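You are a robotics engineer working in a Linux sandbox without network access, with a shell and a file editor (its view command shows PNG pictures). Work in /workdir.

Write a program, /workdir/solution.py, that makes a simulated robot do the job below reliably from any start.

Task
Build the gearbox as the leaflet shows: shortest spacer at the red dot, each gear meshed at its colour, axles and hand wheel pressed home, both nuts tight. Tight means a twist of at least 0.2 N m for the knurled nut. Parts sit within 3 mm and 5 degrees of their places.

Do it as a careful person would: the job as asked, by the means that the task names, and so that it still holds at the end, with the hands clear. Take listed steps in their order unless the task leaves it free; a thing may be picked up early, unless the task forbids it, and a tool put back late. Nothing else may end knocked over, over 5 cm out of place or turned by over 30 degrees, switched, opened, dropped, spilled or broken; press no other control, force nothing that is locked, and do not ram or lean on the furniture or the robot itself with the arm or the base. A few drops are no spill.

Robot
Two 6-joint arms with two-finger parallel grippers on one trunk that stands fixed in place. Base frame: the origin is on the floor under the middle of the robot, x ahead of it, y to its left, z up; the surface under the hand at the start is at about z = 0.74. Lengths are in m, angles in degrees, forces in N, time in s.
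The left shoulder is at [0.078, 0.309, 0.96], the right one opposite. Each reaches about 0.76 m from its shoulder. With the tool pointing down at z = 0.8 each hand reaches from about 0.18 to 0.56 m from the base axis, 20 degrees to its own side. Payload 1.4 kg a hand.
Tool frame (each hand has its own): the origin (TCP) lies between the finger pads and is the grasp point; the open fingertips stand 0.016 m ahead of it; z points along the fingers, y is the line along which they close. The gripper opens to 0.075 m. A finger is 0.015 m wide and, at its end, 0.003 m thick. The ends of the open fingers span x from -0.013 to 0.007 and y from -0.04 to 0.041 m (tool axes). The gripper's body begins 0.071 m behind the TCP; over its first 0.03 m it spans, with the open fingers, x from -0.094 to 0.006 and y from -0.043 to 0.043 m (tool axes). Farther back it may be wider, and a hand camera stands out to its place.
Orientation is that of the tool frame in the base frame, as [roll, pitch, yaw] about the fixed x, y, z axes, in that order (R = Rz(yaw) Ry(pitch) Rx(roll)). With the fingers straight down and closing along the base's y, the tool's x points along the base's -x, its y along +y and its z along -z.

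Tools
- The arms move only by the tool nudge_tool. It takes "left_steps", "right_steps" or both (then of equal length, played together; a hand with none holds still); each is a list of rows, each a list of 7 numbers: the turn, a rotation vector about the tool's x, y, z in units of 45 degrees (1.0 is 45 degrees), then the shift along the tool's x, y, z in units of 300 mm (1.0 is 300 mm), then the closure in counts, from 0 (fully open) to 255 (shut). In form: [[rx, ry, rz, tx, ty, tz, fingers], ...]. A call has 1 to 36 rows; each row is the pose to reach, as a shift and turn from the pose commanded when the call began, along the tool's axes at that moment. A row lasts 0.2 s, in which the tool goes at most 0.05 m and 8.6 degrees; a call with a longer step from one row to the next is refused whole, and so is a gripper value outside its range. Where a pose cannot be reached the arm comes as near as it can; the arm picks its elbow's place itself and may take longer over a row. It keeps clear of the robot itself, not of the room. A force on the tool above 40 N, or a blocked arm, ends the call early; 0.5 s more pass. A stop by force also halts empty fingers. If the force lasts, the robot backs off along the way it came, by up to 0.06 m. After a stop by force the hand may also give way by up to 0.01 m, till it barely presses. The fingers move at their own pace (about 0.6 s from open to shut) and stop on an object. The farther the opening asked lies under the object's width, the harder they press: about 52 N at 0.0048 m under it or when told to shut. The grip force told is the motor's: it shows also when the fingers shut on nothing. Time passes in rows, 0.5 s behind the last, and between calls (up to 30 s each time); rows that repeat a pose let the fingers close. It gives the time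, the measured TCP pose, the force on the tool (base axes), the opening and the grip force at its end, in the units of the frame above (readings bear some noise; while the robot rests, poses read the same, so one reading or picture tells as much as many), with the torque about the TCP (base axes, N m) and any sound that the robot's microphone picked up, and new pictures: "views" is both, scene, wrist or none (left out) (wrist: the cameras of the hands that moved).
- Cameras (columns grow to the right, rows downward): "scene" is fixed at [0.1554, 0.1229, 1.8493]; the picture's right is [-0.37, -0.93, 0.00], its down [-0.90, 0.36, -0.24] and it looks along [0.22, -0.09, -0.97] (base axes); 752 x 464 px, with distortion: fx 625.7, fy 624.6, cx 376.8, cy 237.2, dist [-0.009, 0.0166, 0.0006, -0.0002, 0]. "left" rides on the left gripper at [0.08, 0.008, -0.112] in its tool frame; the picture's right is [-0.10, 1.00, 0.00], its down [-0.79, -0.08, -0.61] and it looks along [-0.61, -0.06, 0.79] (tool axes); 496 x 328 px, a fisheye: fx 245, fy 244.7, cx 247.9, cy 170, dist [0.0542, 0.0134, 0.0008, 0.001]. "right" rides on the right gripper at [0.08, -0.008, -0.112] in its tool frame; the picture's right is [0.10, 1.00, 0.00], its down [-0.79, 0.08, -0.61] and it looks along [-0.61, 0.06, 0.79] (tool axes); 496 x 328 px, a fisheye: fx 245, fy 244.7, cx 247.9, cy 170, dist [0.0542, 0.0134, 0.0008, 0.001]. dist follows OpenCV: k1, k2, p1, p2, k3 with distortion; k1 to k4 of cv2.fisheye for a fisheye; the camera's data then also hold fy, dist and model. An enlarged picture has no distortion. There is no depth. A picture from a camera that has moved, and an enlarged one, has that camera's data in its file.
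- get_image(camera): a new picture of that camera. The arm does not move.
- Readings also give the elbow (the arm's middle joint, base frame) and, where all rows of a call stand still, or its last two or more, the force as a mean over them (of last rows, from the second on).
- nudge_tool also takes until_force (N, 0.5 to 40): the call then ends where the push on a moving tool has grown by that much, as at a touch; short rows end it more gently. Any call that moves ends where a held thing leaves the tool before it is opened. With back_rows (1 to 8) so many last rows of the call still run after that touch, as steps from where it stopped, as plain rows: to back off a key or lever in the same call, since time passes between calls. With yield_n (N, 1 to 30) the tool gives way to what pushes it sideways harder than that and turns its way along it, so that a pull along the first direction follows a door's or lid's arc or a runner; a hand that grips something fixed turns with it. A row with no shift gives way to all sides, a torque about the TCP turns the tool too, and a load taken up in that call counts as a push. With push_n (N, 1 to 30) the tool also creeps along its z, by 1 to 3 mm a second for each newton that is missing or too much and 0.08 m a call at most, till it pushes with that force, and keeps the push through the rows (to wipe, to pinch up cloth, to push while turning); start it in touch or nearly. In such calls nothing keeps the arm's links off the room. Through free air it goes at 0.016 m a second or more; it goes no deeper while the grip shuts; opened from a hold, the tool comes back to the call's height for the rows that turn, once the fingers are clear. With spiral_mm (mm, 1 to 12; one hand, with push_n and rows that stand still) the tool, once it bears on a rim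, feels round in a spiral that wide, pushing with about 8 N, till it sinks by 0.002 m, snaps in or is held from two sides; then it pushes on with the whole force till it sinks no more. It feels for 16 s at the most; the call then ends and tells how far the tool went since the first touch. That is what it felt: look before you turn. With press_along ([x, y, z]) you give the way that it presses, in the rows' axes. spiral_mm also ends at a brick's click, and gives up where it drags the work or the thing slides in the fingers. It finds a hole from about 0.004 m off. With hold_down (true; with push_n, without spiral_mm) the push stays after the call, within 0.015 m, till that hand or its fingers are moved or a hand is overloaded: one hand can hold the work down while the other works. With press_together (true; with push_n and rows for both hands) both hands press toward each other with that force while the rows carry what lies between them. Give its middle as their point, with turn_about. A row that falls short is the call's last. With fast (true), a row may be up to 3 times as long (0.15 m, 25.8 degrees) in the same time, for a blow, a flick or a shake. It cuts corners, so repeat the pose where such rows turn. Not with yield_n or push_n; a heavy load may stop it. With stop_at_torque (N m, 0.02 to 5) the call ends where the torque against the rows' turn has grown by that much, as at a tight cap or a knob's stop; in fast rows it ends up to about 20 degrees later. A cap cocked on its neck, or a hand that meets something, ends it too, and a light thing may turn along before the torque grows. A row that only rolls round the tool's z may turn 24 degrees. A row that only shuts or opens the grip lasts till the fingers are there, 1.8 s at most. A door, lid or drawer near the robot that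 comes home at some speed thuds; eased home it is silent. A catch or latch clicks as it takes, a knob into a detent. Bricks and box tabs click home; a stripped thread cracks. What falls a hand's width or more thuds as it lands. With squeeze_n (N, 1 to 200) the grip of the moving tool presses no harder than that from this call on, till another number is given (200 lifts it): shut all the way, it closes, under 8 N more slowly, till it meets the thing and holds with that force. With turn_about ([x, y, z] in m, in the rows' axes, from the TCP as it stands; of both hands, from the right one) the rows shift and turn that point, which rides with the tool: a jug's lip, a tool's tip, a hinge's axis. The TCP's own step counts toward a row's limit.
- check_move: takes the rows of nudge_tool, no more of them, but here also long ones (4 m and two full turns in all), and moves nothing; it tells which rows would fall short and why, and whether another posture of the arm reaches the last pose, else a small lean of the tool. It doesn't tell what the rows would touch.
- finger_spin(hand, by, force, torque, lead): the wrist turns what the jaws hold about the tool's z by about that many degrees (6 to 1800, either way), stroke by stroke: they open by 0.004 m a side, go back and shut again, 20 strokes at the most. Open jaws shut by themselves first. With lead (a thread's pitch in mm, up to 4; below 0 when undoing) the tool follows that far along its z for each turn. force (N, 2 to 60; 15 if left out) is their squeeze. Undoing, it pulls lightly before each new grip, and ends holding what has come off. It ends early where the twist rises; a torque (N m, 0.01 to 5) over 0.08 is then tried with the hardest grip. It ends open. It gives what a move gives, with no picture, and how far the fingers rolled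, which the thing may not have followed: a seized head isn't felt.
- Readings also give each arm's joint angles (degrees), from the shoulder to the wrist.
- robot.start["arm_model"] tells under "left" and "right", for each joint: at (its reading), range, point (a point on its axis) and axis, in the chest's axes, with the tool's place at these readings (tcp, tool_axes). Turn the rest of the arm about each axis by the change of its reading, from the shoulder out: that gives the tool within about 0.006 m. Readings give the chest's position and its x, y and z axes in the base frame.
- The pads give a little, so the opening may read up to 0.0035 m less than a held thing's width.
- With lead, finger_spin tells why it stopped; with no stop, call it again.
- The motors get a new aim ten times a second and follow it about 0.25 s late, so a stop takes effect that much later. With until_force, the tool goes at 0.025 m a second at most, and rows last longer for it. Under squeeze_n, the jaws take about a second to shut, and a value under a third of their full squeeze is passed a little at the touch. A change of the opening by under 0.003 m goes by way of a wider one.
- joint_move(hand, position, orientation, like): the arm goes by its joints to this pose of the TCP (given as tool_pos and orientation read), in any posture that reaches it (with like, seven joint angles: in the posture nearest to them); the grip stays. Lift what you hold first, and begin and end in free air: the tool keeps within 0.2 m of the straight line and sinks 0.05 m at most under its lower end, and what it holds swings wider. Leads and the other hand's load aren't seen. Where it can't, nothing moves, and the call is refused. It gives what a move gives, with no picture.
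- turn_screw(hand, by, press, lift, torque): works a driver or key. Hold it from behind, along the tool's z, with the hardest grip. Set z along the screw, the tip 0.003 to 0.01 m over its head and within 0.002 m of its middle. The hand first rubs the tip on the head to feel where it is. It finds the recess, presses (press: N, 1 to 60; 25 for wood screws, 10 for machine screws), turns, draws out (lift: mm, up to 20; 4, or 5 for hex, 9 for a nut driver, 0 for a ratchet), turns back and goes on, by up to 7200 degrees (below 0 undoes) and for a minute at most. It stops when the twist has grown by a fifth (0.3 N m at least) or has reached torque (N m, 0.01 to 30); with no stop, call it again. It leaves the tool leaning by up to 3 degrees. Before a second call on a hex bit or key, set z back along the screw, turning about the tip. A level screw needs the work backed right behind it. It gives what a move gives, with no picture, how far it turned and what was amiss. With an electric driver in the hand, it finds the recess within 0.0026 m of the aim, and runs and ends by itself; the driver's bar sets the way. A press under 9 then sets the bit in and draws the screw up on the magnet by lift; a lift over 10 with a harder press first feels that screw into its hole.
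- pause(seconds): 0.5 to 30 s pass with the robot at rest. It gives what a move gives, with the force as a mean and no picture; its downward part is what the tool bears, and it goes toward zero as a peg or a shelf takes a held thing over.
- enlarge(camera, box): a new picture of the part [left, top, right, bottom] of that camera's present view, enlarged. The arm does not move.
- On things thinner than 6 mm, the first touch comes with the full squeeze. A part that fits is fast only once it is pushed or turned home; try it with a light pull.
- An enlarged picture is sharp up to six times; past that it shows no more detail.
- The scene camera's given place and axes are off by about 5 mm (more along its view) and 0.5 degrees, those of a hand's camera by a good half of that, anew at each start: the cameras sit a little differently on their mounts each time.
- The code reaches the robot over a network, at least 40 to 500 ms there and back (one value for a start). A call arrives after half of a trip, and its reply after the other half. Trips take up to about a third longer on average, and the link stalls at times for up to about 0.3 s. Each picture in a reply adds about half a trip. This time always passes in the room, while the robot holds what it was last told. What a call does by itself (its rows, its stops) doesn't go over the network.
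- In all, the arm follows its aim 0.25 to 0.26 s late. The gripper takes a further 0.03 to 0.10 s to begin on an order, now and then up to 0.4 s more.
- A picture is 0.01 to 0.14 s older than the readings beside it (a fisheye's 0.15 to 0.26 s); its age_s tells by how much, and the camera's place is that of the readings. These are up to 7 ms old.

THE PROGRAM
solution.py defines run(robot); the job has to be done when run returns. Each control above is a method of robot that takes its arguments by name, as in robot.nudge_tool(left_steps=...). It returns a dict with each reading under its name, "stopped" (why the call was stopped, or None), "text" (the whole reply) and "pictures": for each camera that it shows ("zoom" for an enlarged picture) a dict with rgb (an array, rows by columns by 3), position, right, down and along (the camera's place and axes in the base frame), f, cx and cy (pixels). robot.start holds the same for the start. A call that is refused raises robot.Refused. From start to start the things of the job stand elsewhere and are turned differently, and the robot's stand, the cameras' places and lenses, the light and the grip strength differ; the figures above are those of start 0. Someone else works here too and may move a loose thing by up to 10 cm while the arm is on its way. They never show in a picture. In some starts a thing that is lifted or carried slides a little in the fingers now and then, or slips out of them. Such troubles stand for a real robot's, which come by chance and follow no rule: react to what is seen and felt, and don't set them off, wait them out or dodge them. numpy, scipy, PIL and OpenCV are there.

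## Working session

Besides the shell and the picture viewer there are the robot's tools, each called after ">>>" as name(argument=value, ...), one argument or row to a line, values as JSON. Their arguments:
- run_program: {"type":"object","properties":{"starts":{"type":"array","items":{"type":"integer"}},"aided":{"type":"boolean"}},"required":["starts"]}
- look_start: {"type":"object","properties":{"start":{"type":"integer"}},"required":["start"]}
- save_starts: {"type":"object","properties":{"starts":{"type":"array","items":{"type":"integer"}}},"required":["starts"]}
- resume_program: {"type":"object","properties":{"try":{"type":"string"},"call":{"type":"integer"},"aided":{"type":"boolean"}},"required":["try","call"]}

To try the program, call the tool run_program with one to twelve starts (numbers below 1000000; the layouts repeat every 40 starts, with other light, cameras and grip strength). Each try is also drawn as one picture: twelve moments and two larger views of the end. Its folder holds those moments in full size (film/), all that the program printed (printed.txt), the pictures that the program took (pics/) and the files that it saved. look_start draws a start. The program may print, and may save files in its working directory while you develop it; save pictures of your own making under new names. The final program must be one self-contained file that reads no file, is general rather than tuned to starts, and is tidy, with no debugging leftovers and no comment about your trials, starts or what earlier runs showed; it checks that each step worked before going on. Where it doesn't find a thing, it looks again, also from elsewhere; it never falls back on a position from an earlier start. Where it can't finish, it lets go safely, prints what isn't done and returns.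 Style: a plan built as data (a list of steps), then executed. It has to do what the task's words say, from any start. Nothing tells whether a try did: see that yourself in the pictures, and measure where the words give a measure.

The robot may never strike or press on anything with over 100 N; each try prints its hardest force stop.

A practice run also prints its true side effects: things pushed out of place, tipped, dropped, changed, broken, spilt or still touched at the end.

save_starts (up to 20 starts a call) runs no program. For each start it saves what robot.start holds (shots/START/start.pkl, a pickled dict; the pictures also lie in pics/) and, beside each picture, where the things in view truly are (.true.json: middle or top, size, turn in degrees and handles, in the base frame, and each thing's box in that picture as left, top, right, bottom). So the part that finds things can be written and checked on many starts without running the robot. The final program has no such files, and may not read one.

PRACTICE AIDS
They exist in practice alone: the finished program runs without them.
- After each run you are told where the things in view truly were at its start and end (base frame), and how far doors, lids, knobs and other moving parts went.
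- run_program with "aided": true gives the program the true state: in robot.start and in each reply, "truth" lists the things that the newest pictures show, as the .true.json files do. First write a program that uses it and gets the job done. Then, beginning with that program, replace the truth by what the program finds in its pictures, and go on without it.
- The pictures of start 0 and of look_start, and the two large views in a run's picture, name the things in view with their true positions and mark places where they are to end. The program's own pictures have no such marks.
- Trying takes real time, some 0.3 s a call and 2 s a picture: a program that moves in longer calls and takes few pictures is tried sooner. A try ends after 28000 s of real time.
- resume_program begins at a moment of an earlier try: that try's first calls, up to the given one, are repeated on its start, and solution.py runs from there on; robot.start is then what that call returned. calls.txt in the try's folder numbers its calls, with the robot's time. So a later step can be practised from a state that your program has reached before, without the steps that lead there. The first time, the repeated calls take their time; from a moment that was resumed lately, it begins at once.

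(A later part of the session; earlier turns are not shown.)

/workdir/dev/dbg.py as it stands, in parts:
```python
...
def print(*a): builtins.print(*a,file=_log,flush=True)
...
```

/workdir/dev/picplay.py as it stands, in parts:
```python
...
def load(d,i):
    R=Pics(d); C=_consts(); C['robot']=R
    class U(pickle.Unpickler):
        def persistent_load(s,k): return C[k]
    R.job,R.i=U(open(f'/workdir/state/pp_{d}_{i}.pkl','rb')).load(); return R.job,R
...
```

```bash
cd /workdir && cat src/80_mount.py src/90_job.py
```

```text
# ---------------------------------------------------------------- picking and mounting

def grips(hand, part):
    """Whether the shut fingers, whose pads give a little, stand as wide as this part is."""
    return abs(hand.width + 1.5 - part.kind.width) < 3


def check_hold(hand):
    if not grips(hand, hand.holds):
        raise Trouble(f"the {hand.holds.name} is not in the fingers")


def take(route):
    """Shuts the fingers on the route's part."""
    hand, part = route.hand, route.part
    hand.fingers(0)
    hand.holds, hand.grip = part, inv(hand.tool) @ part.pose
    hand.grip[1, 3] -= (hand.grip @ part.kind.frame)[1, 3]
    check_hold(hand)


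def hold(route, at, yaw):
    """Where the tool holds the route's part at this pose, facing most nearly toward `yaw`."""
    yaws = grip_yaws(route.part, at)
    nearest = yaws[np.abs(wrap(yaws - yaw)).argmin()]
    return holding_pose(route.part.kind, raised(at, route.high), nearest, route.lean)


def headroom(part, tool):
    """How far the part stands above the fingertips."""
    top = carry(part.pose, part.shape.corners)[:, 2].max()
    return top - carry(tool, FINGERS[1][0].corners)[:, 2].min()


def pick(route, bench):
    """Looks at the route's part from near by, steers the fingers round it, and lifts it."""
    hand, part, kind = route.hand, route.part, route.part.kind

    def tool(height=0.0):
        return raised(hold(route, part.pose, route.pick_yaw), height)

    over, relief = headroom(part, tool()), Relief(bench.solids(part))
    lookout = max((in_reach(hand, tool(over + more)) for more in range(20, 100, 8)),
                  key=lambda at: min(relief.margin(hand_skin(at, kind.width + 20)), 7))
    travel(hand, lookout, bench, opening=kind.width + 20)
    see_loose(hand, part, bench, 14)
    hand.move(tool(over + 5), tool(), step=4, opening=kind.width + 2 * GAP)
    for allowed in (2.2, 2.2, 2.5, 3, 3.5):
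        see_loose(hand, part, bench, 4)
        miss = tool()[:3, 3] - hand.tool[:3, 3]
        if not allowed < norm(miss) < 20:
            break
        hand.send([pose(0.7 * miss) @ hand.aim])
    if norm(miss) > allowed:
        hand.baulked.append(tool())
        raise Trouble(f"the fingers do not get round the {part.name}")
    part.rest = raised(part.pose, part.rest[2, 3] - part.pose[2, 3])
    if part.fallen and route.high:
        hand.send([raised(hand.aim, min(miss[2], 0) - 2.5)] * 2)
    take(route)
    hand.move(tool(30), step=5)
    check_hold(hand)


def set_down(route, at, yaw, bench):
    """Stands the part in the hand on the bench or on a tray."""
    hand, part, kind = route.hand, route.part, route.part.kind

    def tool(height):
        turn = yaw_of(holding_pose(kind, np.eye(4), yaw, route.lean) @ hand.grip)
        return raised(spun(at, turn), height) @ inv(hand.grip)

    travel(hand, tool(30), bench)
    check_hold(hand)
    see_grip(hand, bench)
    hand.move(tool(-2), step=2)
    part.pose = part.rest = tool(0) @ hand.grip
    hand.fingers(kind.width + 2 * GAP)
    hand.holds = None
    hand.move(tool(headroom(part, tool(0)) + 8), step=4)


# The way of a hooking fingertip: how far beyond and how far over the part's far rim it passes.
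HOOK = ((-10, 15), (6, 6), (6, 0), (2, -6), (-12, -6), (-28, -6), (-22, 4), (-22, 20))


def draw_near(hand, part, bench):
    """Hooks the shut fingers over a low part that is too far out for a grip, and pulls it in."""
    bearing, relief = hand.bearing(part.pose[:3, 3]), Relief(bench.solids(part))
    out = radial(bearing)

    def path(turn):
        rim = part.pose[:3, 3] + part.shape.height * UP + part.kind.width / 2 * out
        return [pose(rim + beyond * out + over * UP - turn @ (-3, 0, FINGERTIP), turn)
                for beyond, over in HOOK]

    def leeway(turn):
        return min(min(hand.room(tool) / DEG, relief.margin(hand_skin(tool, 0)))
                   for tool in path(turn))

    turn = max((tool_turn(bearing, lean) @ rot(side * np.pi / 2 * UP)
                for lean in np.arange(20, 60) * DEG for side in (-1, 1)), key=leeway)
    if leeway(turn) <= 0 or part.shape.height > part.kind.width:
        raise Trouble(f"no hand gets at the {part.name}")
    travel(hand, path(turn)[0], bench, opening=part.kind.width + 20)
    see_loose(hand, part, bench, 14)
    hand.fingers(0)
    hand.move(*path(turn), step=3)
    part.pose = pose(-38 * out) @ part.pose


# Where a part is aimed in one attempt after the other: at its seat as seen, then round about it.
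# The first number counts away from the arm's foot.
ASIDES = [(0, 0), (0, 0), (-1.3, 0), (0, 0), (-0.4, 1.2), (-0.4, -1.2), (1.2, 0), (0, 0), (-2.3, 0),
          (-1.2, 2), (-1.2, -2), (1.2, 2), (1.2, -2), (2.3, 0)]
WRIST = (-44, 0, -220)          # the point of the tool from which a blocked arm pushes


class Mounting:
    """Brings the part in a hand to its seat. Heights are counted from the seat."""

    def __init__(self, route, step, bench):
        self.route, self.step, self.bench = route, step, bench
        self.hand, self.part = route.hand, route.part
        self.entry = step.entry - step.level
        self.bores = grid(STUD_X if self.part.shape is BRIDGE else (0,), (0,), (0,))
        self.lag = np.zeros(3)          # how far a sinking tool stays beside its commanded place
        self.twist_lag = 0.0
        self.sway = np.zeros(3)         # how far the rod's top stands off its place
        self.aside = np.zeros(3)        # how far beside the seat the part is aimed
        self.turn = 0.0                 # the same for the teeth of a gear
        self.hand.heard = ""

    @property
    def seat(self):
        """The pose that the part is to end in, turned as the hand will bring it."""
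        step, base = self.step, self.bench.base
        held = tool_turn(self.route.place_yaw, self.route.lean) @ self.hand.grip[:3, :3]
        yaw = yaw_of(held) - yaw_of(base)
        if self.part.shape is BRIDGE:
            yaw = 0
        elif step.action == "mesh":
            driver = yaw_of(self.bench.mounted(PLAN[PLAN.index(step) - 1]).seat)
            meshed = self.turn - (PINION_TEETH.count * driver + np.pi) / WHEEL_TEETH.count
            yaw += wrap(meshed - yaw, 2 * np.pi / WHEEL_TEETH.count)
        return pose(self.sway) @ base @ upright(step.x, 0, step.level, yaw)

    @property
    def offset(self):
        """The part's pose as seen from its seat."""
        return inv(self.seat) @ self.hand.tool @ self.hand.grip

    @property
    def height(self):
        """Under load the arm bends, so that it is read deeper than it is."""
        return carry(self.offset, self.bores)[:, 2].max() + 0.15 * max(self.hand.force[2], 0)

    @property
    def is_on(self):
        return self.height < self.entry - 2.8

    @property
    def astray(self):
        return norm((carry(self.offset, self.bores) - self.bores)[:, :2]).max() > 4

    @property
    def slant(self):
        """Where a leant hand slips to when its part is held up; drawn back, it pushes straight."""
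        return self.hand.tool[:3, :3] @ unit(self.hand.grip[:3, 3] - WRIST) * (1, 1, 0)

    def tool_at(self, height):
        part = pose(self.aside - self.lag) @ self.seat @ upright(0, 0, height, -self.twist_lag)
        return part @ inv(self.hand.grip)

    def go(self, height, step=2.0, back=0.0):
        self.hand.move(pose(-back * self.slant) @ self.tool_at(height), step=step)
        check_hold(self.hand)

    def see_sway(self):
        """Axles and the orange gear's hub have play; the bridge must also meet the firm studs."""
        step, bench = self.step, self.bench
        if step.entry == AXLE_TOP:
            axle = bench.mounted(step._replace(part="axle"))
            return see_rod_top(self.hand, AXLE, axle, bench)
        if self.part.shape in (HAND_WHEEL, BRIDGE):
            gear = bench.mounted(step._replace(part="orange gear", x=AXLE_X[3]))
            return see_rod_top(self.hand, HUB_ROD, gear, bench) / len(self.bores)
        return np.zeros(3)

    def approach(self):
        """Carries the part over its seat, by way of a place from which the seat shows."""
        hand, bench, step = self.hand, self.bench, self.step
        height = (STUD_TOP + 14 if step.entry else 14) - step.level
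        rod = AXLE_X[3] if self.part.shape is BRIDGE else step.x
        marks = carry(bench.base, 8 * radial(np.arange(6)) + (rod, 0, step.entry + 1))
        if step.entry:
            travel(hand, viewpoint(hand, self.tool_at(height), marks, bench), bench)
        elif norm(self.offset[:2, 3]) > 10:
            travel(hand, in_reach(hand, self.tool_at(height + STUD_TOP)), bench)
            see_base(hand, bench)
            self.go(height, step=15)
        check_hold(hand)
        see_grip(hand, bench)
        see_base(hand, bench)
        self.sway = self.see_sway()
        self.go(height, step=8)
        hand.take_aim()

    def hover(self, height):
        self.go(self.entry + height, back=0.8)
        miss = self.seat[:3, :3] @ self.offset[:3, 3] - self.aside + 0.8 * self.slant
        self.lag += 0.5 * miss * (1, 1, 0)
        self.twist_lag += 0.5 * yaw_of(self.offset)

    def enter(self):
        """Lowers the part onto its rod or into its hole, and tells whether it went on."""
        self.hover(8)
        follow_base(self.hand, self.bench)
        self.hover(4)
        for depth, back in ((7, 0),) if self.part.shape is BRIDGE else ((5, 2), (10, 8)):
            if not self.is_on:
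                self.go(self.entry - depth, back=back)
        if not self.is_on and self.part.shape is not BRIDGE:
            self.wriggle()
        return self.is_on and ("snap" in self.hand.heard or not self.astray)

    def wriggle(self):
        """Turns the part to and fro under a light push, so that its chamfer finds the way."""
        hand, relief = self.hand, Relief(self.bench.solids(self.part))
        pushing = pose(-4 * self.slant) @ self.tool_at(self.entry - 8)
        tools = [turned(pushing, 12 * DEG * np.sin(phase) * UP, self.seat[:3, 3])
                 for phase in np.linspace(0, 2 * np.pi, 13)]
        hand.move(pushing, *(tool for tool in tools if hand.room(tool) > 0
                             and relief.margin(hand_skin(raised(tool, 8), hand.width))), step=5)
        check_hold(hand)

    def sink(self, to):
        """Lowers the part along its rod; where it catches, it is lifted and turned a little."""
        for _ in range(16):
            goal = max(self.height - 16, to - 1)
            self.go(goal, step=3)
            if self.height < to + 4.5:
                return True
            if self.height > goal + 5:
                self.go(min(self.height + 6, self.entry - 1), step=3)
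                self.turn += 2 * np.pi / WHEEL_TEETH.count * 0.38
                self.go(self.height)
        return False

    def press(self):
        """Presses ever harder until the part snaps in, and once more to bring it right home.
        An axle has first to be so deep in its hole that the push cannot tip it over."""
        hand = self.hand
        if self.part.shape is AXLE:
            self.go(self.entry - 13, back=6)
            if self.height > self.entry - 6.5:
                return False
        for beyond in (8, 11, 14, 17, 19):
            snapped = "snap" in hand.heard
            self.go(-beyond)
            if snapped or hand.force[2] > 30:
                break
        return "snap" in hand.heard or self.height < 3

    def bring_home(self):
        if self.step.action == "press":
            return self.press()
        return self.sink(THREAD if self.step.action == "screw" else self.route.drop)

    def let_go(self):
        """Takes the load off, opens the fingers and lifts them clear."""
        hand, part, step = self.hand, self.part, self.step
        height = self.height
        self.go(height, step=5)
        top = max(STUD_TOP - step.level, height + part.shape.height)
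        away = self.tool_at(top - part.kind.tips + 12)
        seat = inv(self.bench.base) @ pose(-self.sway) @ self.seat
        self.bench.seat(part, raised(seat, THREAD * (step.action == "screw")))
        hand.fingers(part.kind.width + 5)
        hand.holds = None
        hand.move(away, step=8)
        hand.take_aim()

    def run(self):
        """Tries to put the part on, measuring anew each time, and lets it go once it is home."""
        for aside in ASIDES:
            self.aside = rot(self.hand.bearing(self.seat[:3, 3]) * UP) @ (*aside, 0)
            self.approach()
            if self.enter() and self.bring_home():
                return self.let_go()
            self.go(self.entry + 14, step=4)
        raise Trouble(f"the {self.part.name} does not go on")


# ---------------------------------------------------------------- the job

ATTEMPTS = 6                    # at a step
CHOICES = 12                    # of a grip, while the robot finds the chosen one out of reach


class Job:
    """Carries out steps, one hand at a time, and gets over what goes wrong in them."""

    def __init__(self, robot):
        self.hands = [Hand(robot, "left"), Hand(robot, "right")]
        self.hand = None                # the hand that is out over the bench
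        self.route = None               # how the part in it was taken
        self.part = None                # the part that was last reached for
        self.bench = None
        self.looks = 0

    def get_ready(self):
        """Calibrates both arms and finds everything on the bench."""
        calibration, pictures = Calibration(self.hands), []
        for hand in self.hands:
            swing(hand, home(hand))
        for hand in self.hands:
            pictures += calibrate(hand, calibration)
            measured = 0
            for picture in survey(hand):
                pictures.append(picture)
                measured += measured < 2 and measure_fingers(hand, calibration)
        calibration.weed()
        for picture in pictures:
            picture.place()
        self.bench = Bench(calibration.base)
        self.bench.take_stock(pictures, ())

    def use(self, hand):
        """Sends the hand that is out back home, unless it is the one that is wanted."""
        if self.hand not in (None, hand):
            travel(self.hand, home(self.hand), self.bench)
        self.hand = hand

    def seek_at(self, name, place):
        """Looks closely for a part that may lie in any way at this place."""
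        self.use(min(self.hands, key=lambda hand: norm(hand.foot - place)))
        pictures = list(close_views(self.hand, place, KINDS[name].shape.size, self.bench))
        part = examine(pictures, name, place, self.bench) if pictures else None
        if part:
            self.bench.parts.append(part)

    def seek(self, name, pictures, places, known):
        """Seeks round these places for the parts of this name that stand at no known place."""
        bench = self.bench
        doubtful = [part for part in bench.loose(name)
                    if all(norm((part.pose - other.pose)[:3, 3]) > 6 for other in known)]
        bench.parts = [part for part in bench.parts if part not in doubtful]
        for near in places:
            if not bench.missing(name):
                break
            for place in stray_places(pictures, KINDS[name].shape, near, bench):
                if bench.missing(name):
                    self.seek_at(name, place)
        bench.parts += doubtful[:bench.missing(name)]

    def look_again(self):
        """Surveys the whole bench anew, each time from other places."""
        self.use(None)
        self.looks += 1
        aside = (0, -25, 20)[self.looks % 3]
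        pictures = [picture for hand in self.hands for picture in survey(hand, aside)]
        self.bench.find_base(pictures)
        self.bench.take_stock(pictures, [hand.holds for hand in self.hands])
        return pictures

    def choose(self, step, parts):
        """The best plan for any of these parts at whose ends the arm stays clear of the robot."""
        for _ in range(CHOICES):
            plan = cheapest(best_plan(self.hands, part, step, self.bench) for part in parts)
            cost, route, spot = plan
            if cost == np.inf:
                break
            goal = self.bench.base @ upright(step.x, 0, step.level) if spot is None else spot
            ends = [hold(route, route.part.pose, route.pick_yaw),
                    holding_pose(route.part.kind, raised(goal, route.high + route.drop),
                                 route.place_yaw, route.lean)]
            self.use(route.hand)
            if route.hand.reaches(ends, route.part.kind.width + 2 * GAP):
                break
        return plan

    def fetch(self, step):
        """Gets a part for this step into a hand that can bring it to its seat."""
        bench = self.bench
        for _ in range(6):
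            parts = bench.loose(step.part)
            if not parts:
                raise Trouble(f"no {step.part} is to be seen")
            cost, route, spot = self.choose(step, parts)
            self.part = route.part or parts[0]
            if cost == np.inf:
                self.use(min(self.hands, key=lambda hand: norm(hand.foot - parts[0].pose[:3, 3])))
                draw_near(self.hand, parts[0], bench)
                continue
            self.route = route
            pick(route, bench)
            if spot is None:
                return
            set_down(route, raised(spot, route.drop), route.place_yaw, bench)
            self.part.fallen = False
            if tilt_of(spot) > DEG:
                bench.parts.remove(self.part)
                self.seek_at(step.part, carry(spot, self.part.shape.middle))
        raise Trouble(f"no hand can bring the {step.part} to its seat")

    def mount(self, step):
        if not any(hand.holds for hand in self.hands):
            self.fetch(step)
        route, bench = self.route, self.bench
        self.use(route.hand)
        route = mount_route(route, step, bench, Relief(bench.solids(route.part)))
        if route.cost == np.inf:
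            self.put_back()
            raise Trouble(f"the {step.part} cannot be brought to its seat as it is held")
        Mounting(route, step, bench).run()

    def put_back(self):
        self.use(self.route.hand)
        set_down(self.route, self.route.part.rest, self.route.pick_yaw, self.bench)

    def reseat(self, step):
        """Takes hold of a mounted part that stands too high, and brings it down."""
        bench, part = self.bench, self.bench.mounted(step)
        route = cheapest(pick_routes(self.hands, part, part.pose, Relief(bench.solids(part))))
        if route.cost == np.inf:
            raise Trouble(f"no hand gets at the {part.name}")
        self.use(route.hand)
        self.route = route = route._replace(place_yaw=route.pick_yaw)
        travel(route.hand, raised(hold(route, part.pose, route.pick_yaw), 30), bench,
               opening=part.kind.width + 2 * GAP)
        see_base(route.hand, bench)
        route.hand.move(hold(route, part.pose, route.pick_yaw), step=4)
        take(route)
        mounting = Mounting(route, step, bench)
        mounting.bring_home()
        mounting.let_go()

    def screw(self, step):
        for _ in range(CHOICES):
            screwing = Screwing(self.hands, step, self.bench)
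            self.use(screwing.hand)
            if self.hand.reaches([screwing.hold(yaw) for yaw in screwing.yaws], screwing.opening):
                break
        screwing.run()

    def is_home(self, step):
        """Looks whether the step's part has gone all the way down."""
        if self.hand is None or self.route.lean < 0:
            hand, place = self.route.hand, carry(self.bench.base, (step.x, 0, STUD_TOP + 35))
            self.use(hand)
            travel(hand, in_reach(hand, pose(place, tool_turn(hand.bearing(place), 15 * DEG))),
                   self.bench, opening=FULL_OPEN)
        return see_seated(self.hand, step, self.bench) < 2.8

    def attempt(self, step):
        """Does what is left to do of a step, and checks that its part is home."""
        if not self.bench.mounted(step):
            self.mount(step)
        part, remedies = self.bench.mounted(step), [self.reseat] * 2
        if step.action == "screw":
            self.is_home(step)
            self.screw(step)
            remedies = [self.screw]
        while not self.is_home(step):
            if not remedies:
                raise Trouble(f"the {step.part} stands too high")
            remedies.pop()(step)
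        self.bench.seat(part, upright(step.x, 0, step.level, yaw_of(part.seat)))

    def free_hand(self):
        """After a mishap, opens fingers that have lost their part."""
        hand = self.hand
        if hand and hand.holds and not grips(hand, hand.holds):
            hand.holds.pose, hand.holds.fallen = hand.tool @ hand.grip, True
            hand.holds = None
            hand.fingers(hand.width + 2 * GAP)

    def recover(self, step, closely):
        """Finds everything anew, and with `closely` also a part for this step that has fallen."""
        bench, part = self.bench, self.part
        held = any(hand.holds for hand in self.hands)
        if part in bench.loose(step.part) and not held:
            bench.parts.remove(part)
            closely = closely or part.fallen
        known = bench.loose(step.part)
        pictures = self.look_again()
        if closely and not held and not bench.mounted(step):
            places = [part.pose] if part and part.name == step.part else bench.trays + [bench.base]
            self.seek(step.part, pictures, [at[:3, 3] for at in places], known)
            for part in bench.loose(step.part):
                seat = inv(bench.base) @ part.pose
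                in_line = norm(seat[:2, 3] - (step.x, 0)) < 4 and tilt_of(seat) < 0.1
                if in_line and seat[2, 3] < step.entry - 3:
                    bench.seat(part, upright(step.x, 0, seat[2, 3], yaw_of(seat)))

    def carry_out(self, step):
        for number in range(ATTEMPTS):
            try:
                if number:
                    self.recover(step, closely=number > 1)
                return self.attempt(step)
            except Trouble as trouble:
                self.free_hand()
                if number == ATTEMPTS - 1:
                    raise
                print(f"Looking again, since {trouble}.")

    def leave(self):
        """Puts back what is still held, and takes the hands clear."""
        try:
            if any(hand.holds for hand in self.hands):
                self.put_back()
            self.use(None)
        except Exception as trouble:
            print(f"The hands are not clear, since {trouble}.")


def run(robot):
    job, left = Job(robot), list(PLAN)
    try:
        job.get_ready()
        while left:
            job.carry_out(left[0])
            left.pop(0)
    except Exception as trouble:        # whatever the cause, the hands have to let go and withdraw
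        print(f"Stopped, since {trouble}. Not done:", ", ".join(step.part for step in left))
    else:
        print("The gearbox is built.")
    job.leave()
```

```bash
cd /workdir && ls runs/038_start39/film; awk '{print}' runs/038_start39/calls.txt | cut -c1-220 | sed -n 1,5p; grep -n "" runs/038_start39/calls.txt | awk -F'[ ]' '{print}' | cut -c1-260 | grep -E "(4[3-8][0-9]\.[0-9])" | head -80
```

```text
00_0s.png
01_48s.png
02_68s.png
03_105s.png
04_138s.png
05_219s.png
06_272s.png
07_376s.png
08_472s.png
09_683s.png
10_838s.png
11_958s.png
1 1.3 s nudge_tool
2 4.3 s nudge_tool
3 7.9 s nudge_tool
4 8.2 s get_image
5 11.1 s enlarge
228:228 431.2 s nudge_tool
229:229 433.2 s nudge_tool
230:230 434.9 s nudge_tool
231:231 437.0 s nudge_tool
232:232 438.1 s nudge_tool
233:233 439.1 s nudge_tool
234:234 440.3 s nudge_tool
235:235 443.7 s nudge_tool
236:236 450.2 s nudge_tool
237:237 450.5 s enlarge
238:238 451.0 s enlarge
239:239 454.6 s check_move
240:240 459.4 s nudge_tool
241:241 459.7 s enlarge
242:242 462.4 s nudge_tool
243:243 462.6 s enlarge
244:244 464.0 s nudge_tool
245:245 466.2 s nudge_tool
246:246 471.9 s nudge_tool
247:247 472.2 s enlarge
248:248 476.3 s enlarge
249:249 483.6 s nudge_tool
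250:250 487.1 s nudge_tool
251:251 489.7 s nudge_tool
```

```bash
cd /workdir && cat src/60_bench.py src/65_search.py src/45_parts.py
```

```text
# ---------------------------------------------------------------- getting to know the bench

BASE_CORNERS = grid((-128, 128), (-43, 43), (0,))
BASE_FACE = grid(span(128, 16), span(43, 21.5), (0,))
CALIBRATION_VIEWS = 10


def swing(hand, tool, **options):
    """Goes to a pose with all joints turning evenly."""
    return hand.move(*joint_path(hand, hand.tool, tool), step=40, **options)


def joint_path(hand, start, end):
    first, last = (inverse(hand.reading_for(tool), hand.foot) for tool in (start, end))
    length = norm(end[:3, 3] - start[:3, 3])
    count = 1 + int(max(np.abs(last - first).max() / (5 * DEG), length / 25))
    return [true_tool(forward(first + (last - first) * (i + 1) / count, hand.foot), hand.foot,
                      hand.error) for i in range(count)]


def post(hand, bearing, out, height, yaw=0.0, lean=0.0):
    """A pose told from the arm's foot, with angles in degrees, counted toward its own side."""
    bearing, yaw = hand.side * bearing * DEG, hand.side * yaw * DEG
    place = np.r_[(hand.foot + out * radial(bearing))[:2], height]
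    return pose(place, tool_turn(bearing + yaw, lean * DEG))


def home(hand):
    return post(hand, 35, 230, 990, -35)


def base_candidates(picture, near, reach, yaws, heights=(0,)):
    """Poses of the base plate whose outline shows best, the best first."""
    found, shifts = [], grid(span(reach, 8), span(reach, 8), heights)
    for yaw in yaws:
        found.append(best_shift([picture], BASE_RIM, upright(*near, TABLE + PLATE, yaw), shifts, 7))
    return [at for at, _ in sorted(found, key=lambda f: -f[1])[:4]]


def dot_contrast(picture, base):
    """How much darker the plate is at its dots than across from them; it tells its ends apart."""
    key = picture.key("white")
    plain, dotted = (sample(key, picture.pixels(carry(base, grid(AXLE_X, (y,), (0,))))[None])
                     for y in (31, -31))
    return np.median(plain - dotted)


def fit_base(picture, base, loose, solids=()):
    """Fits the plate in all six ways; it is expected within `loose` mm."""
    reaches = [r for r in (9, 9, 6, 4, 2.5) if r <= loose] + [1.5, 0.8, 0.5]
    return fit([picture], BASE, base, [2 * loose] * 3 + [loose * DEG] * 3, reaches, solids)


def search_base(picture, near, reach):
    """The best fit of the base plate within `reach` of a place, turned in any way, or None."""
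    best = None
    for guess in base_candidates(picture, near, reach, np.arange(0, 180, 4) * DEG, (-25, 0, 25)):
        for flip in (0, np.pi):
            found = fit_base(picture, guess @ upright(0, 0, 0, flip), 10)
            if found.support > 0.55 and dot_contrast(picture, found.pose) > 0.7 \
                    and (best is None or found.support > best.support):
                best = found
    return best


def first_sight(hand, calibration):
    """Finds the base plate while the arm's errors are still unknown."""
    for bearing, out, yaw, lean in ((-35, 270, 0, 18), (-45, 300, -10, 25), (-25, 330, -20, 15),
                                    (-50, 280, 15, 10)):
        swing(hand, post(hand, bearing, out, 1030, yaw, lean), opening=FULL_OPEN)
        found = search_base(hand.look(), (450, 50), 240)
        if found is None:
            continue
        picture = hand.look(carry(found.pose, BASE_CORNERS))
        found = fit_base(picture, found.pose, 6)
        if found.support > 0.6:
            white = sample(picture.rgb, picture.pixels(
                carry(found.pose, grid(span(90, 10), (-15, 15, 25), (0,))))[None])[0]
            hand.white = np.median(white / white.mean(1, keepdims=True), 0)
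            calibration.saw_base(picture, found)
            return
    raise Trouble("the base plate is not to be seen")


def calibration_poses(hand, base, count=16):
    """Poses that show the base plate, as unlike in their joint angles as may be."""
    random, tools, angles = np.random.default_rng(0), [], []
    corners = carry(base, BASE_CORNERS)
    for _ in range(4000):
        x, y, z, yaw, lean, roll = random.uniform((-200, -60, 905, -105, -12, -14),
                                                  (20, 260, 980, 105, 35, 14))
        place = np.array([base[0, 3] + x, base[1, 3] + hand.side * y, z])
        tool = pose(place, tool_turn(hand.bearing(place) + yaw * DEG, lean * DEG)
                    @ rot((roll * DEG, 0, 0)))
        pixels = lens_pixels(hand.lens, carry(inv(tool @ hand.mount), corners))
        in_view = (pixels > (30, 15)).all() and (pixels < (465, 190)).all()
        if in_view and place[0] > 260 and hand.room(tool) > 8 * DEG:
            tools.append(tool)
            angles.append(hand.angles_for(tool) * (1.5, 1, 1, 1.5, 2, 0.8))
    gaps = np.full(len(tools), np.inf)
    taken = [np.argmin(norm(angles - hand.angles_for(hand.tool)))]
    while len(taken) < count:
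        gaps = np.minimum(gaps, norm(angles - angles[taken[-1]]))
        taken.append(np.argmax(gaps))
    return [tools[i] for i in taken]


def calibrate(hand, calibration):
    """Learns the arm's errors from views of the base plate and of its own fingertips."""
    first_sight(hand, calibration)
    pictures = []
    for tool in calibration_poses(hand, calibration.base):
        swing(hand, tool)
        wide, base = hand.look(), calibration.base
        pictures.append(wide)
        guess = base_candidates(wide, base[:2, 3], 40, yaw_of(base) + span(8, 2) * DEG)[0]
        found = fit_base(wide, guess, 10)
        picture = hand.look(carry(found.pose, BASE_CORNERS))
        found = fit_base(picture, found.pose, 4)
        if found.support > 0.6:
            calibration.saw_base(picture, found)
        if calibration.count(hand) == CALIBRATION_VIEWS:
            calibration.weed()
        if calibration.count(hand) == CALIBRATION_VIEWS:
            break
    if calibration.count(hand) < CALIBRATION_VIEWS / 2:
        raise Trouble(f"the {hand.name} arm cannot be calibrated")
    return pictures


def measure_fingers(hand, calibration):
    """Looks at the hand's own fingers, and tells whether they showed well enough to be used."""
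    picture = hand.look(carry(hand.tool, grid((0,), (-48, 48), (-40, 20))))
    shape = Shape("black", [block((0, 1), (0, 1), (-201, -200))], finger_edges(picture.width))
    picture.width = 1000
    guess, _ = best_shift([picture], shape, picture.tool, grid(*[span(9, 1.5)] * 3), 1.2)
    found = fit([picture], shape, guess, [3] * 3 + [0.4 * DEG] * 3, (2, 1.2, 0.6, 0.5))
    if found.support > 0.75:
        calibration.saw_fingers(picture, found)
    return found.support > 0.75


SURVEY = ((-30, 230, 0), (-30, 400, 15), (-5, 410, 20), (25, 400, 15), (35, 250, 0), (0, 240, 0),
          (0, 330, 8))


def survey(hand, aside=0):
    """Pictures of the bench from high up. The camera is turned `aside` by so many degrees."""
    for bearing, out, lean in SURVEY:
        swing(hand, post(hand, bearing - aside / 3, out, 970, aside, lean))
        yield hand.look()
    swing(hand, home(hand))


# ---------------------------------------------------------------- finding things

LEAST_SCORE = {"purple": 0.3, "yellow": 0.35, "orange": 0.35, "green": 0.35, "blue": 0.35,
               "red": 0.35, "teal": 0.3, "brass": 0.4, "black": 0.6, "steel": 0.22}
MAP_STEP = 2.5
MAP_X, MAP_Y = np.arange(150, 850, MAP_STEP), np.arange(-650, 720, MAP_STEP)


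def map_pixels(points):
    return (points[:, 1::-1] - (MAP_Y[0], MAP_X[0])) / MAP_STEP


def bench_map(pictures, height):
    """The bench from above: at each place the middle colour of the seven nearest views."""
    masks, strips = [picture.open_view() for picture in pictures], []
    for xs in np.array_split(MAP_X, 14):
        places = grid(xs, MAP_Y, (height,)).reshape(len(xs), -1, 3)
        colours, distances = [], []
        for picture, mask in zip(pictures, masks):
            pixels = picture.pixels(places)
            colours.append(sample(picture.rgb, pixels) / picture.hand.white.astype(np.float32))
            distances.append(np.where(sample(mask, pixels), norm(places - picture.eye), np.inf))
        nearest = np.argsort(distances, 0)[:7]
        seen = np.isfinite(np.take_along_axis(np.array(distances), nearest, 0))[..., None]
        colours = np.take_along_axis(np.array(colours), nearest[..., None], 0)
        middle = np.maximum(seen.sum(0, keepdims=True) - 1, 0) // 2
        strips.append(np.take_along_axis(np.sort(np.where(seen, colours, 255), 0), middle, 0)[0])
    return np.concatenate(strips)


def map_blobs(colours, shape, count):
    """Places of the map that look most like a thing of this shape's paint and size."""
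    key = paint_key(colours, shape.paint)
    size = np.ptp(shape.corners[:, 1]) / MAP_STEP
    level = cv2.GaussianBlur(key, (0, 0), size / 4) - cv2.GaussianBlur(key, (0, 0), size)
    peaks = np.argwhere(level == cv2.dilate(level, np.ones((int(size), int(size)))))
    peaks = peaks[np.argsort(-level[tuple(peaks.T)])[:count]]
    return np.c_[MAP_X[peaks[:, 0]], MAP_Y[peaks[:, 1]]]


def map_match(colours, shape, yaws, count):
    """The poses on the bench at which the shape's outline shows best in the map."""
    key, edges = cv2.GaussianBlur(paint_key(colours, shape.paint), (0, 0), 2), shape.fixed_edges
    edges = chosen(edges, edges.outline & (edges.points[:, 2] < 50))
    scores, turns, found = np.zeros(key.shape), np.zeros(key.shape), []
    for yaw in yaws:
        kernel = np.zeros((201, 201), np.float32)
        for side in (-1, 1):
            points = (edges.points + 7 * side * edges.outward) @ rot(yaw * UP).T
            np.add.at(kernel, tuple(np.round(points[:, :2].T / MAP_STEP).astype(int) + 100), -side)
        score = cv2.filter2D(key, -1, kernel)
        scores, turns = np.maximum(scores, score), np.where(score > scores, yaw, turns)
    for _ in range(count):
        i, j = np.unravel_index(scores.argmax(), scores.shape)
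        found.append(upright(MAP_X[i], MAP_Y[j], TABLE, turns[i, j]))
        scores[max(0, i - 90):i + 90, max(0, j - 90):j + 90] = -1
    return found


def nearest_views(pictures, points, solids=(), count=6):
    showing = [p for p in pictures if p.shows(points, solids).mean() > 0.7]
    return sorted(showing, key=lambda p: norm(p.eye - points.mean(0)))[:count]


class Bench:
    """Where everything stands."""

    def __init__(self, base):
        self.base = base
        self.trays, self.fixtures, self.parts = [], [], []
        self.bare = None                # a map of where the bench top shows

    def move_base(self, to):
        self.base = to
        for part in self.parts:
            if part.seat is not None:
                part.pose = to @ part.seat

    def seat(self, part, seat):
        part.seat, part.pose, part.fallen = seat, self.base @ seat, False

    def mounted(self, step):
        return next((part for part in self.parts if part.name == step.part and part.seat is not None
                     and abs(part.seat[0, 3] - step.x) < 5), None)

    def loose(self, name):
        return [part for part in self.parts if part.name == name and part.seat is None]

    def missing(self, name):
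        return KINDS[name].count - sum(part.name == name for part in self.parts)

    def solids(self, *without):
        """All that stands on the bench as (pose, solid) pairs, but for these parts and solids."""
        solids = self.fixtures + [(self.base, solid) for solid in BASE.solids]
        solids = [(at, solid) for at, solid in solids if solid not in without]
        for part in self.parts:
            if part not in without:
                solids += [(part.pose, solid) for solid in part.shape.solids]
        return solids

    def standing(self, place, yaw=0.0):
        """The pose of a thing that stands at this place, on a tray or on the bench top."""
        on_tray = any(np.abs(carry(inv(tray), (*place[:2], TABLE))).max() < 122
                      for tray in self.trays)
        return upright(*place[:2], TRAY if on_tray else TABLE, yaw)

    def covered(self, at, *without):
        """Whether another part stands at this place."""
        others = [(part.pose, solid) for part in self.parts if part not in without
                  for solid in part.shape.solids]
        return hidden(at[:3, 3] + 500 * UP, at[None, :3, 3], others)[0]

    def fills(self, shape, at):
        """Whether the base plate or a known part takes up much of the shape's room there."""
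        points = carry(at, 0.8 * shape.corners + 0.2 * shape.middle)
        solids = self.solids(*(solid for _, solid in self.fixtures))
        inside = np.any([solid.holds(carry(inv(own), points)) for own, solid in solids], 0)
        return inside.mean() > 0.25

    def sighting(self, pictures, shape, at, reach):
        """The pose near this one at which the pictures show the shape best, and its score."""
        solids, top = self.solids(), shape.corners[::5] * (1, 1, 0) + shape.height * UP
        views = nearest_views(pictures, carry(at, top), solids)
        if not views:
            return at, 0.0
        at, _ = best_shift(views, shape, at, square(reach, 3), 3.5, solids)
        return best_shift(views, shape, at, square(3, 1), 2.5, solids)

    def free_spots(self, part):
        """Poses on the bare bench top, clear of everything; those near the base plate first."""
        relief, spots = Relief(self.solids(part)), []
        room = MAP_STEP * cv2.distanceTransform(self.bare.astype(np.uint8), cv2.DIST_L2, 3)
        for i, j in 12 * np.argwhere(room[::12, ::12] > part.shape.radius + 22):
            spot = upright(MAP_X[i], MAP_Y[j], TABLE)
            if relief.margin(carry(spot, square(part.shape.size, 5) + 13 * UP)) == MARGINS[-1]:
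                spots.append(spot)
        handy = 0.7 * self.base[:3, 3] + 0.3 * part.pose[:3, 3] - (80, 0, 0)
        return sorted(spots, key=lambda spot: norm(spot[:3, 3] - handy))

    def find_base(self, pictures):
        """Finds the base plate anew, with what is mounted on it."""
        last = upright(*self.base[:2, 3], TABLE + PLATE, yaw_of(self.base))
        unknown = BASE.solids + [part for part in self.parts if part.seat is None]

        def fit_near(at, reach):
            self.move_base(at)
            views = nearest_views(pictures, carry(at, BASE_FACE))
            at, _ = best_shift(views, BASE, at, square(reach, 6), 6, self.solids(*unknown))
            self.move_base(at)
            return fit(views, BASE, at, (9, 9, 0, 0, 0, 0.1), (9, 6, 4, 2.5, 1.5),
                       self.solids(*unknown))
        found = fit_near(last, 0)
        if found.support < 0.75:
            found = best_fit([found] + [fit_near(last @ upright(0, 0, 0, yaw), 120)
                                        for yaw in span(40, 4) * DEG])
        self.move_base(found.pose if found.support > 0.55 else last)

    def find_fixtures(self, pictures, colours):
        """Finds the two trays with their racks, the leaflet, and where the bench top is bare."""
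        self.bare = cv2.medianBlur(paint_key(colours, "wood").astype(np.float32), 5) > 0.5
        self.trays = [fit(sorted(pictures, key=lambda p: norm(p.eye - at[:3, 3]))[:10], TRAY_RIM,
                          at, (9, 9, 0, 0, 0, 0.1), (6, 4, 3)).pose
                      for at in map_match(colours, TRAY_RIM, span(20, 2) * DEG, 2)]
        leaflet, = map_match(colours, LEAFLET, span(30, 2) * DEG, 1)
        self.fixtures = [(leaflet, solid) for solid in LEAFLET.solids]
        self.trays.sort(key=lambda at: -at[1, 3])
        for tray, rack in zip(self.trays, (AXLE_RACK, GEAR_RACK)):
            self.fixtures += [(tray, solid) for solid in TRAY_RIM.solids + rack]

    def guesses(self, pictures, colours, shape, count):
        """Poses at which so many parts of this shape may stand, and some more."""
        if shape is AXLE:
            return [pose(place) for place in carry(self.trays[0], SOCKETS)]
        if shape is BRIDGE:
            colours = bench_map(pictures, TABLE + 22)
            at, = map_match(colours, shape, span(90, 2) * DEG, 1)
            key, hole = paint_key(colours, shape.paint), square(8, 2) + (AXLE_X[3], 0, 0)
            return [min(both_ways(shape, raised(at, 16)),
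                        key=lambda way: sample(key, map_pixels(carry(way, hole))[None]).mean())]
        return [self.standing(place) for place in map_blobs(colours, shape, 3 * count + 4)]

    def find_alike(self, pictures, colours, names, least):
        """Shares out the places at which things of one paint show among the parts of that paint."""
        found = [{name: self.sighting(pictures, KINDS[name].shape, at, 15) for name in set(names)}
                 for at in self.guesses(pictures, colours, KINDS[names[0]].shape, len(names))]
        found.sort(key=lambda options: -max(score for _, score in options.values()))
        distinct, taken = [], [part.pose for part in self.parts if part.name in names]
        for options in found:
            at, _ = max(options.values(), key=lambda option: option[1])
            is_new = all(norm(at[:2, 3] - other[:2, 3]) > 13 for other in taken)
            if is_new and not self.covered(at):
                taken.append(at)
                distinct.append(options)
        scores = np.reshape([options[name][1] for options in distinct for name in names],
                            (-1, len(names)))
        for i, j in zip(*linear_sum_assignment(scores, maximize=True)):
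            if scores[i, j] > least:
                self.parts.append(Part(names[j], distinct[i][names[j]][0]))

    def take_stock(self, pictures, held):
        """Finds all parts anew that are not mounted, held or known to have fallen."""
        colours = bench_map(pictures, TRAY + 3)
        self.find_fixtures(pictures, colours)
        self.parts = [part for part in self.parts
                      if part.seat is not None or part.fallen or part in held]
        for paint, least in LEAST_SCORE.items():
            names = [name for name, kind in KINDS.items() if kind.shape.paint == paint
                     for _ in range(self.missing(name))]
            if names:
                self.find_alike(pictures, colours, names, least)


# ---------------------------------------------------------------- the parts and the plan

# A kind of part: how many there are, its width in the fingers, and how far above its foot the
# fingertips end when they hold it. For an unusual grip, another frame stands for the part's own.
Kind = namedtuple("Kind", "shape count width tips frame", defaults=[np.eye(4)])


def overturned_gear(paint, hub):
    teeth = [PINION_TEETH._replace(foot=0, top=hub), WHEEL_TEETH._replace(foot=hub, top=hub + 8)]
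    return Kind(Gear(paint, teeth), 1, 58.5, hub - 3)


KINDS = {
    "axle": Kind(AXLE, 4, 8, 60),
    "12 mm spacer": Kind(spacer(12), 1, 14, 3),
    "24 mm spacer": Kind(spacer(24), 1, 14, 11),
    "36 mm spacer": Kind(spacer(36), 1, 14, 20),
    "48 mm spacer": Kind(spacer(48), 1, 14, 30),
    "red gear": Kind(Gear("red"), 1, 26.3, 10),
    "blue gear": Kind(Gear("blue"), 1, 26.3, 10),
    "green gear": Kind(Gear("green"), 1, 26.3, 10),
    "orange gear": Kind(Gear("orange", [WHEEL_TEETH], HUB), 1, 18, 16),
    "pillar": Kind(PILLAR, 2, 20, 38),
    "bridge": Kind(BRIDGE, 1, 34, -7),
    "nut": Kind(NUT, 2, 26, 3),
    "hand wheel": Kind(HAND_WHEEL, 1, 44, 3),
}
# How those parts look and are held when upside down whose two ends are not alike.
OVERTURNED = {
    "red gear": overturned_gear("red", 14),
    "blue gear": overturned_gear("blue", 14),
    "green gear": overturned_gear("green", 14),
    "orange gear": overturned_gear("orange", 26),
    "nut": Kind(Round("brass", [(12.7, 0, 10), (8, 9.6, 13)], [(7.7, 13), (3.9, 13)], 0.3),
                1, 26, 1),
    "hand wheel": Kind(Round("purple", HAND_WHEEL.drums, [(9.3, HAND_WHEEL.height)]), 1, 44, 3),
}


class Part:
    """One of the gearbox's parts; a fallen one is given the kind that it was found as."""

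    def __init__(self, name, at, fallen_as=None):
        self.name, self.kind, self.fallen = name, fallen_as or KINDS[name], bool(fallen_as)
        self.shape = self.kind.shape
        self.is_overturned = self.shape is not KINDS[name].shape
        self.pose = at                  # where it was last seen
        self.rest = at                  # where it last stood loose
        self.seat = None                # once it is mounted, its pose on the base plate


# A step: the part, its place along the plate, the heights of its foot over the plate where it
# first meets what it goes onto and where it ends, and how it is brought home.
Step = namedtuple("Step", "part x entry level action")
PLAN = [Step("axle", x, 0, AXLE_TOP - AXLE.height, "press") for x in AXLE_X] + [
    Step("12 mm spacer", AXLE_X[0], AXLE_TOP, 0, "slide"),
    Step("24 mm spacer", AXLE_X[1], AXLE_TOP, 0, "slide"),
    Step("36 mm spacer", AXLE_X[2], AXLE_TOP, 0, "slide"),
    Step("48 mm spacer", AXLE_X[3], AXLE_TOP, 0, "slide"),
    Step("red gear", AXLE_X[0], AXLE_TOP, 12, "slide"),
    Step("blue gear", AXLE_X[1], AXLE_TOP, 24, "mesh"),
    Step("green gear", AXLE_X[2], AXLE_TOP, 36, "mesh"),
    Step("orange gear", AXLE_X[3], AXLE_TOP, 48, "mesh"),
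    Step("pillar", STUD_X[0], STUD_TOP, 0, "slide"),
    Step("pillar", STUD_X[1], STUD_TOP, 0, "slide"),
    Step("bridge", 0, STUD_TOP, 62, "slide"),
    Step("nut", STUD_X[0], STUD_TOP, 68, "screw"),
    Step("nut", STUD_X[1], STUD_TOP, 68, "screw"),
    Step("hand wheel", AXLE_X[3], HUB_TOP, 72, "press"),
]
```

```bash
cd /workdir && ls runs/038_start39/pics | grep png | sed -n 110,135p; cat dev/viz.py | head -30; cat dev/picplay.py; python3 - <<'E'
import json
for t in json.load(open('shots/39/pics/000_scene.true.json')) if isinstance(json.load(open('shots/39/pics/000_scene.true.json')),list) else json.load(open('shots/39/pics/000_scene.true.json')).items():
    print(str(t)[:250])
E
```

```text
299_left.png
301_left.png
303_left.png
305_left.png
308_right.png
310_right.png
312_right.png
314_right.png
317_right.png
319_right.png
321_right.png
328_left.png
330_left.png
332_left.png
334_left.png
336_left.png
338_left.png
340_left.png
344_right.png
346_right.png
348_right.png
350_right.png
352_right.png
354_right.png
356_right.png
360_zoom.png
import numpy as np, cv2
from PIL import Image
def grid(ims,cols,out='/tmp/a.png',size=None):
    if size: ims=[cv2.resize(i,(size,int(size*i.shape[0]/i.shape[1])),interpolation=cv2.INTER_AREA if size<i.shape[1] else cv2.INTER_CUBIC) for i in ims]
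    w=max(i.shape[1] for i in ims); h=max(i.shape[0] for i in ims); rows=(len(ims)+cols-1)//cols
    m=np.zeros((rows*h,cols*w,3),np.uint8)
    for k,i in enumerate(ims):
        if i.ndim==2: i=np.dstack([i]*3)
        m[(k//cols)*h:(k//cols)*h+i.shape[0],(k%cols)*w:(k%cols)*w+i.shape[1]]=i
    Image.fromarray(m).save(out)
def overlay(G,p,items,crop=None,scale=2,gain=1.0):
    im=cv2.resize(np.clip(p.lens['rgb']*float(gain),0,255).astype(np.uint8),None,fx=scale,fy=scale,interpolation=cv2.INTER_CUBIC); allp=[]
    for it in items:
        shape,at=it[:2]; sol=it[2] if len(it)>2 else ()
        e,px,n=G['edges_in_view'](p,shape,at,sol)
        for q,o in zip(px,e.outline):
            q=(q+.5)*scale-.5; allp.append(q)
            cv2.circle(im,(int(q[0]*16),int(q[1]*16)),14,(0,255,0) if o else (255,255,0),-1,cv2.LINE_AA,4)
    if crop and allp:
        a=np.array(allp); c=(a.min(0)+a.max(0))/2; h=np.ptp(a,axis=0).max()/2+crop
        im=cv2.getRectSubPix(im,(int(2*h),int(2*h)),(float(c[0]),float(c[1])))
    return im
"""replays a PURE run from its pics: perfect kinematics, best matching recorded picture"""
import sys; sys.path.insert(0,'/workdir/dev')
import sol, pickle, glob, json, viz, time
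from sol import *
from PIL import Image
np.set_printoptions(precision=2,suppress=True,linewidth=200)
class Pics:
    class Refused(Exception): pass
    def __init__(s,d):
        s.start=pickle.load(open('/workdir/shots/%s/start.pkl'%d.split('start')[1],'rb')); s.i=0; s.job=None; s.strokes=0
        s.P=[(f[:-5],json.load(open(f))) for f in sorted(glob.glob(f'/workdir/runs/{d}/pics/*.json'),key=lambda f:int(f.split('/')[-1].split('_')[0])) if '000_' not in f]
    def __getattr__(s,name):
        def call(**k):
            job=s.job; h=next(h for h in job.hands if h.name==k.get('camera') or h.name+'_steps' in k)
            if name=='check_move': return {'text':''}
            if name!='nudge_tool':
                c=h.read@h.read_mount
                def cost(j):
                    f,d=s.P[j]
                    if f.endswith('zoom')!=(name=='enlarge'): return 1e9
                    e=norm(1000*np.array(d['position'])-c[:3,3])+200*norm(np.array(d['along'])-c[:3,2])+(j-s.i)*.7
                    if name=='enlarge':
                        m=lens_pixels(h.lens,np.array([(248-d['cx'])/d['f'],(248-d['cy'])/d['f'],1])); b=np.array(k['box']); e+=.1*abs(m[0]-(b[0]+b[2])/2)+8*abs(np.log(d['f']*max(b[2]-b[0],b[3]-b[1])/496/245))
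                    return e
                j=min(range(s.i,min(len(s.P),s.i+(60 if job.bench else 1))),key=cost); s.cost=cost(j); s.i=j+1; f,d=s.P[j]; s.last=f.split('/')[-1]
                d=dict(d,rgb=np.array(Image.open(f+'.png').convert('RGB')))
                return dict(pictures={h.name:d,'zoom':d})
            rows=np.array(k[h.name+'_steps']); r=rows[-1]; p=h.aim@twist(np.r_[r[3:6]*300,r[:3]*45*DEG])
            d=np.diff(np.vstack([np.zeros(7),rows]),axis=0); q=Rotation.from_rotvec(np.vstack([np.zeros(3),rows[:,:3]])*45*DEG)
            if not(norm(d[:,3:6]).max()*300<50 and (q[:-1].inv()*q[1:]).magnitude().max()<8.6*DEG): raise s.Refused(str(rows[:3]))
            w=75*(1-r[6]/255); w=w if w>1 else job.route.part.kind.width-1.5; stop=None
            if 'stop_at_torque' in k:
                nut=job.part
                if nut.seat[2,3]<68.3: p=h.read; stop='torque'
            return {'text':'','stopped':stop,h.name+'_tool_pos':p[:3,3]/1000,h.name+'_orientation':Rotation.from_matrix(p[:3,:3]).as_euler('xyz',degrees=True),h.name+'_grip_width':w/1000,h.name+'_ft_force':[0,0,0]}
        return call
def _consts():
    G=vars(sol); d={k:v for k,v in G.items() if isinstance(v,(type,Shape)) and not k.startswith('_')}
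    for k,v in KINDS.items(): d['K'+k]=v; d['S'+k]=v.shape
    for k,v in list(d.items()):
        if isinstance(v,Shape) and k in('LEAFLET','TRAY_RIM','BASE'):
            for i,q in enumerate(v.solids): d[f'{k}#{i}']=q
    return d
def save(job,R,f):
    ids={id(v):k for k,v in _consts().items()}; ids[id(R)]='robot'
    class P(pickle.Pickler):
        def persistent_id(s,o): return ids.get(id(o))
    with open(f,'wb') as o: P(o).dump((job,R.i))
def load(d,i):
    R=Pics(d); C=_consts(); C['robot']=R
    class U(pickle.Unpickler):
        def persistent_load(s,k): return C[k]
    R.job,R.i=U(open(f'/workdir/state/pp_{d}_{i}.pkl','rb')).load(); return R.job,R
if __name__=='__main__':
    import traceback
    d=sys.argv[1]; R=Pics(d); R.job=job=Job(R); job.get_ready(); print(d,len(job.bench.parts),R.last)
    for i,step in enumerate(PLAN):
        save(job,R,f'/workdir/state/pp_{d}_{i}.pkl')
        if len(sys.argv)>2: break
        for n in range(2):
            try: job.attempt(step); break
            except Trouble as t:
                print('TROUBLE',t,R.last,[f'{q.name}:{q.lineno}' for q in traceback.extract_tb(t.__traceback__)]); job.free_hand()
                if n: sys.exit()
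                job.recover(step,False)
        print(i,step.part[:6],R.last,'%.0f'%R.cost,job.route.hand.name[0],round(job.route.lean/DEG),end='; ',flush=True)
('time_s', 0.0)
('things', [{'name': 'gearbox base', 'centre': [0.436, 0.058, 0.792], 'size': [0.25, 0.08, 0.104], 'yaw': -88.0, 'tilt': 0, 'foot_top_z': [0.74, 0.844], 'box': [310, 240, 388, 294]}, {'name': 'shortest spacer', 'centre': [0.522, 0.285, 0.75], 'size':
```

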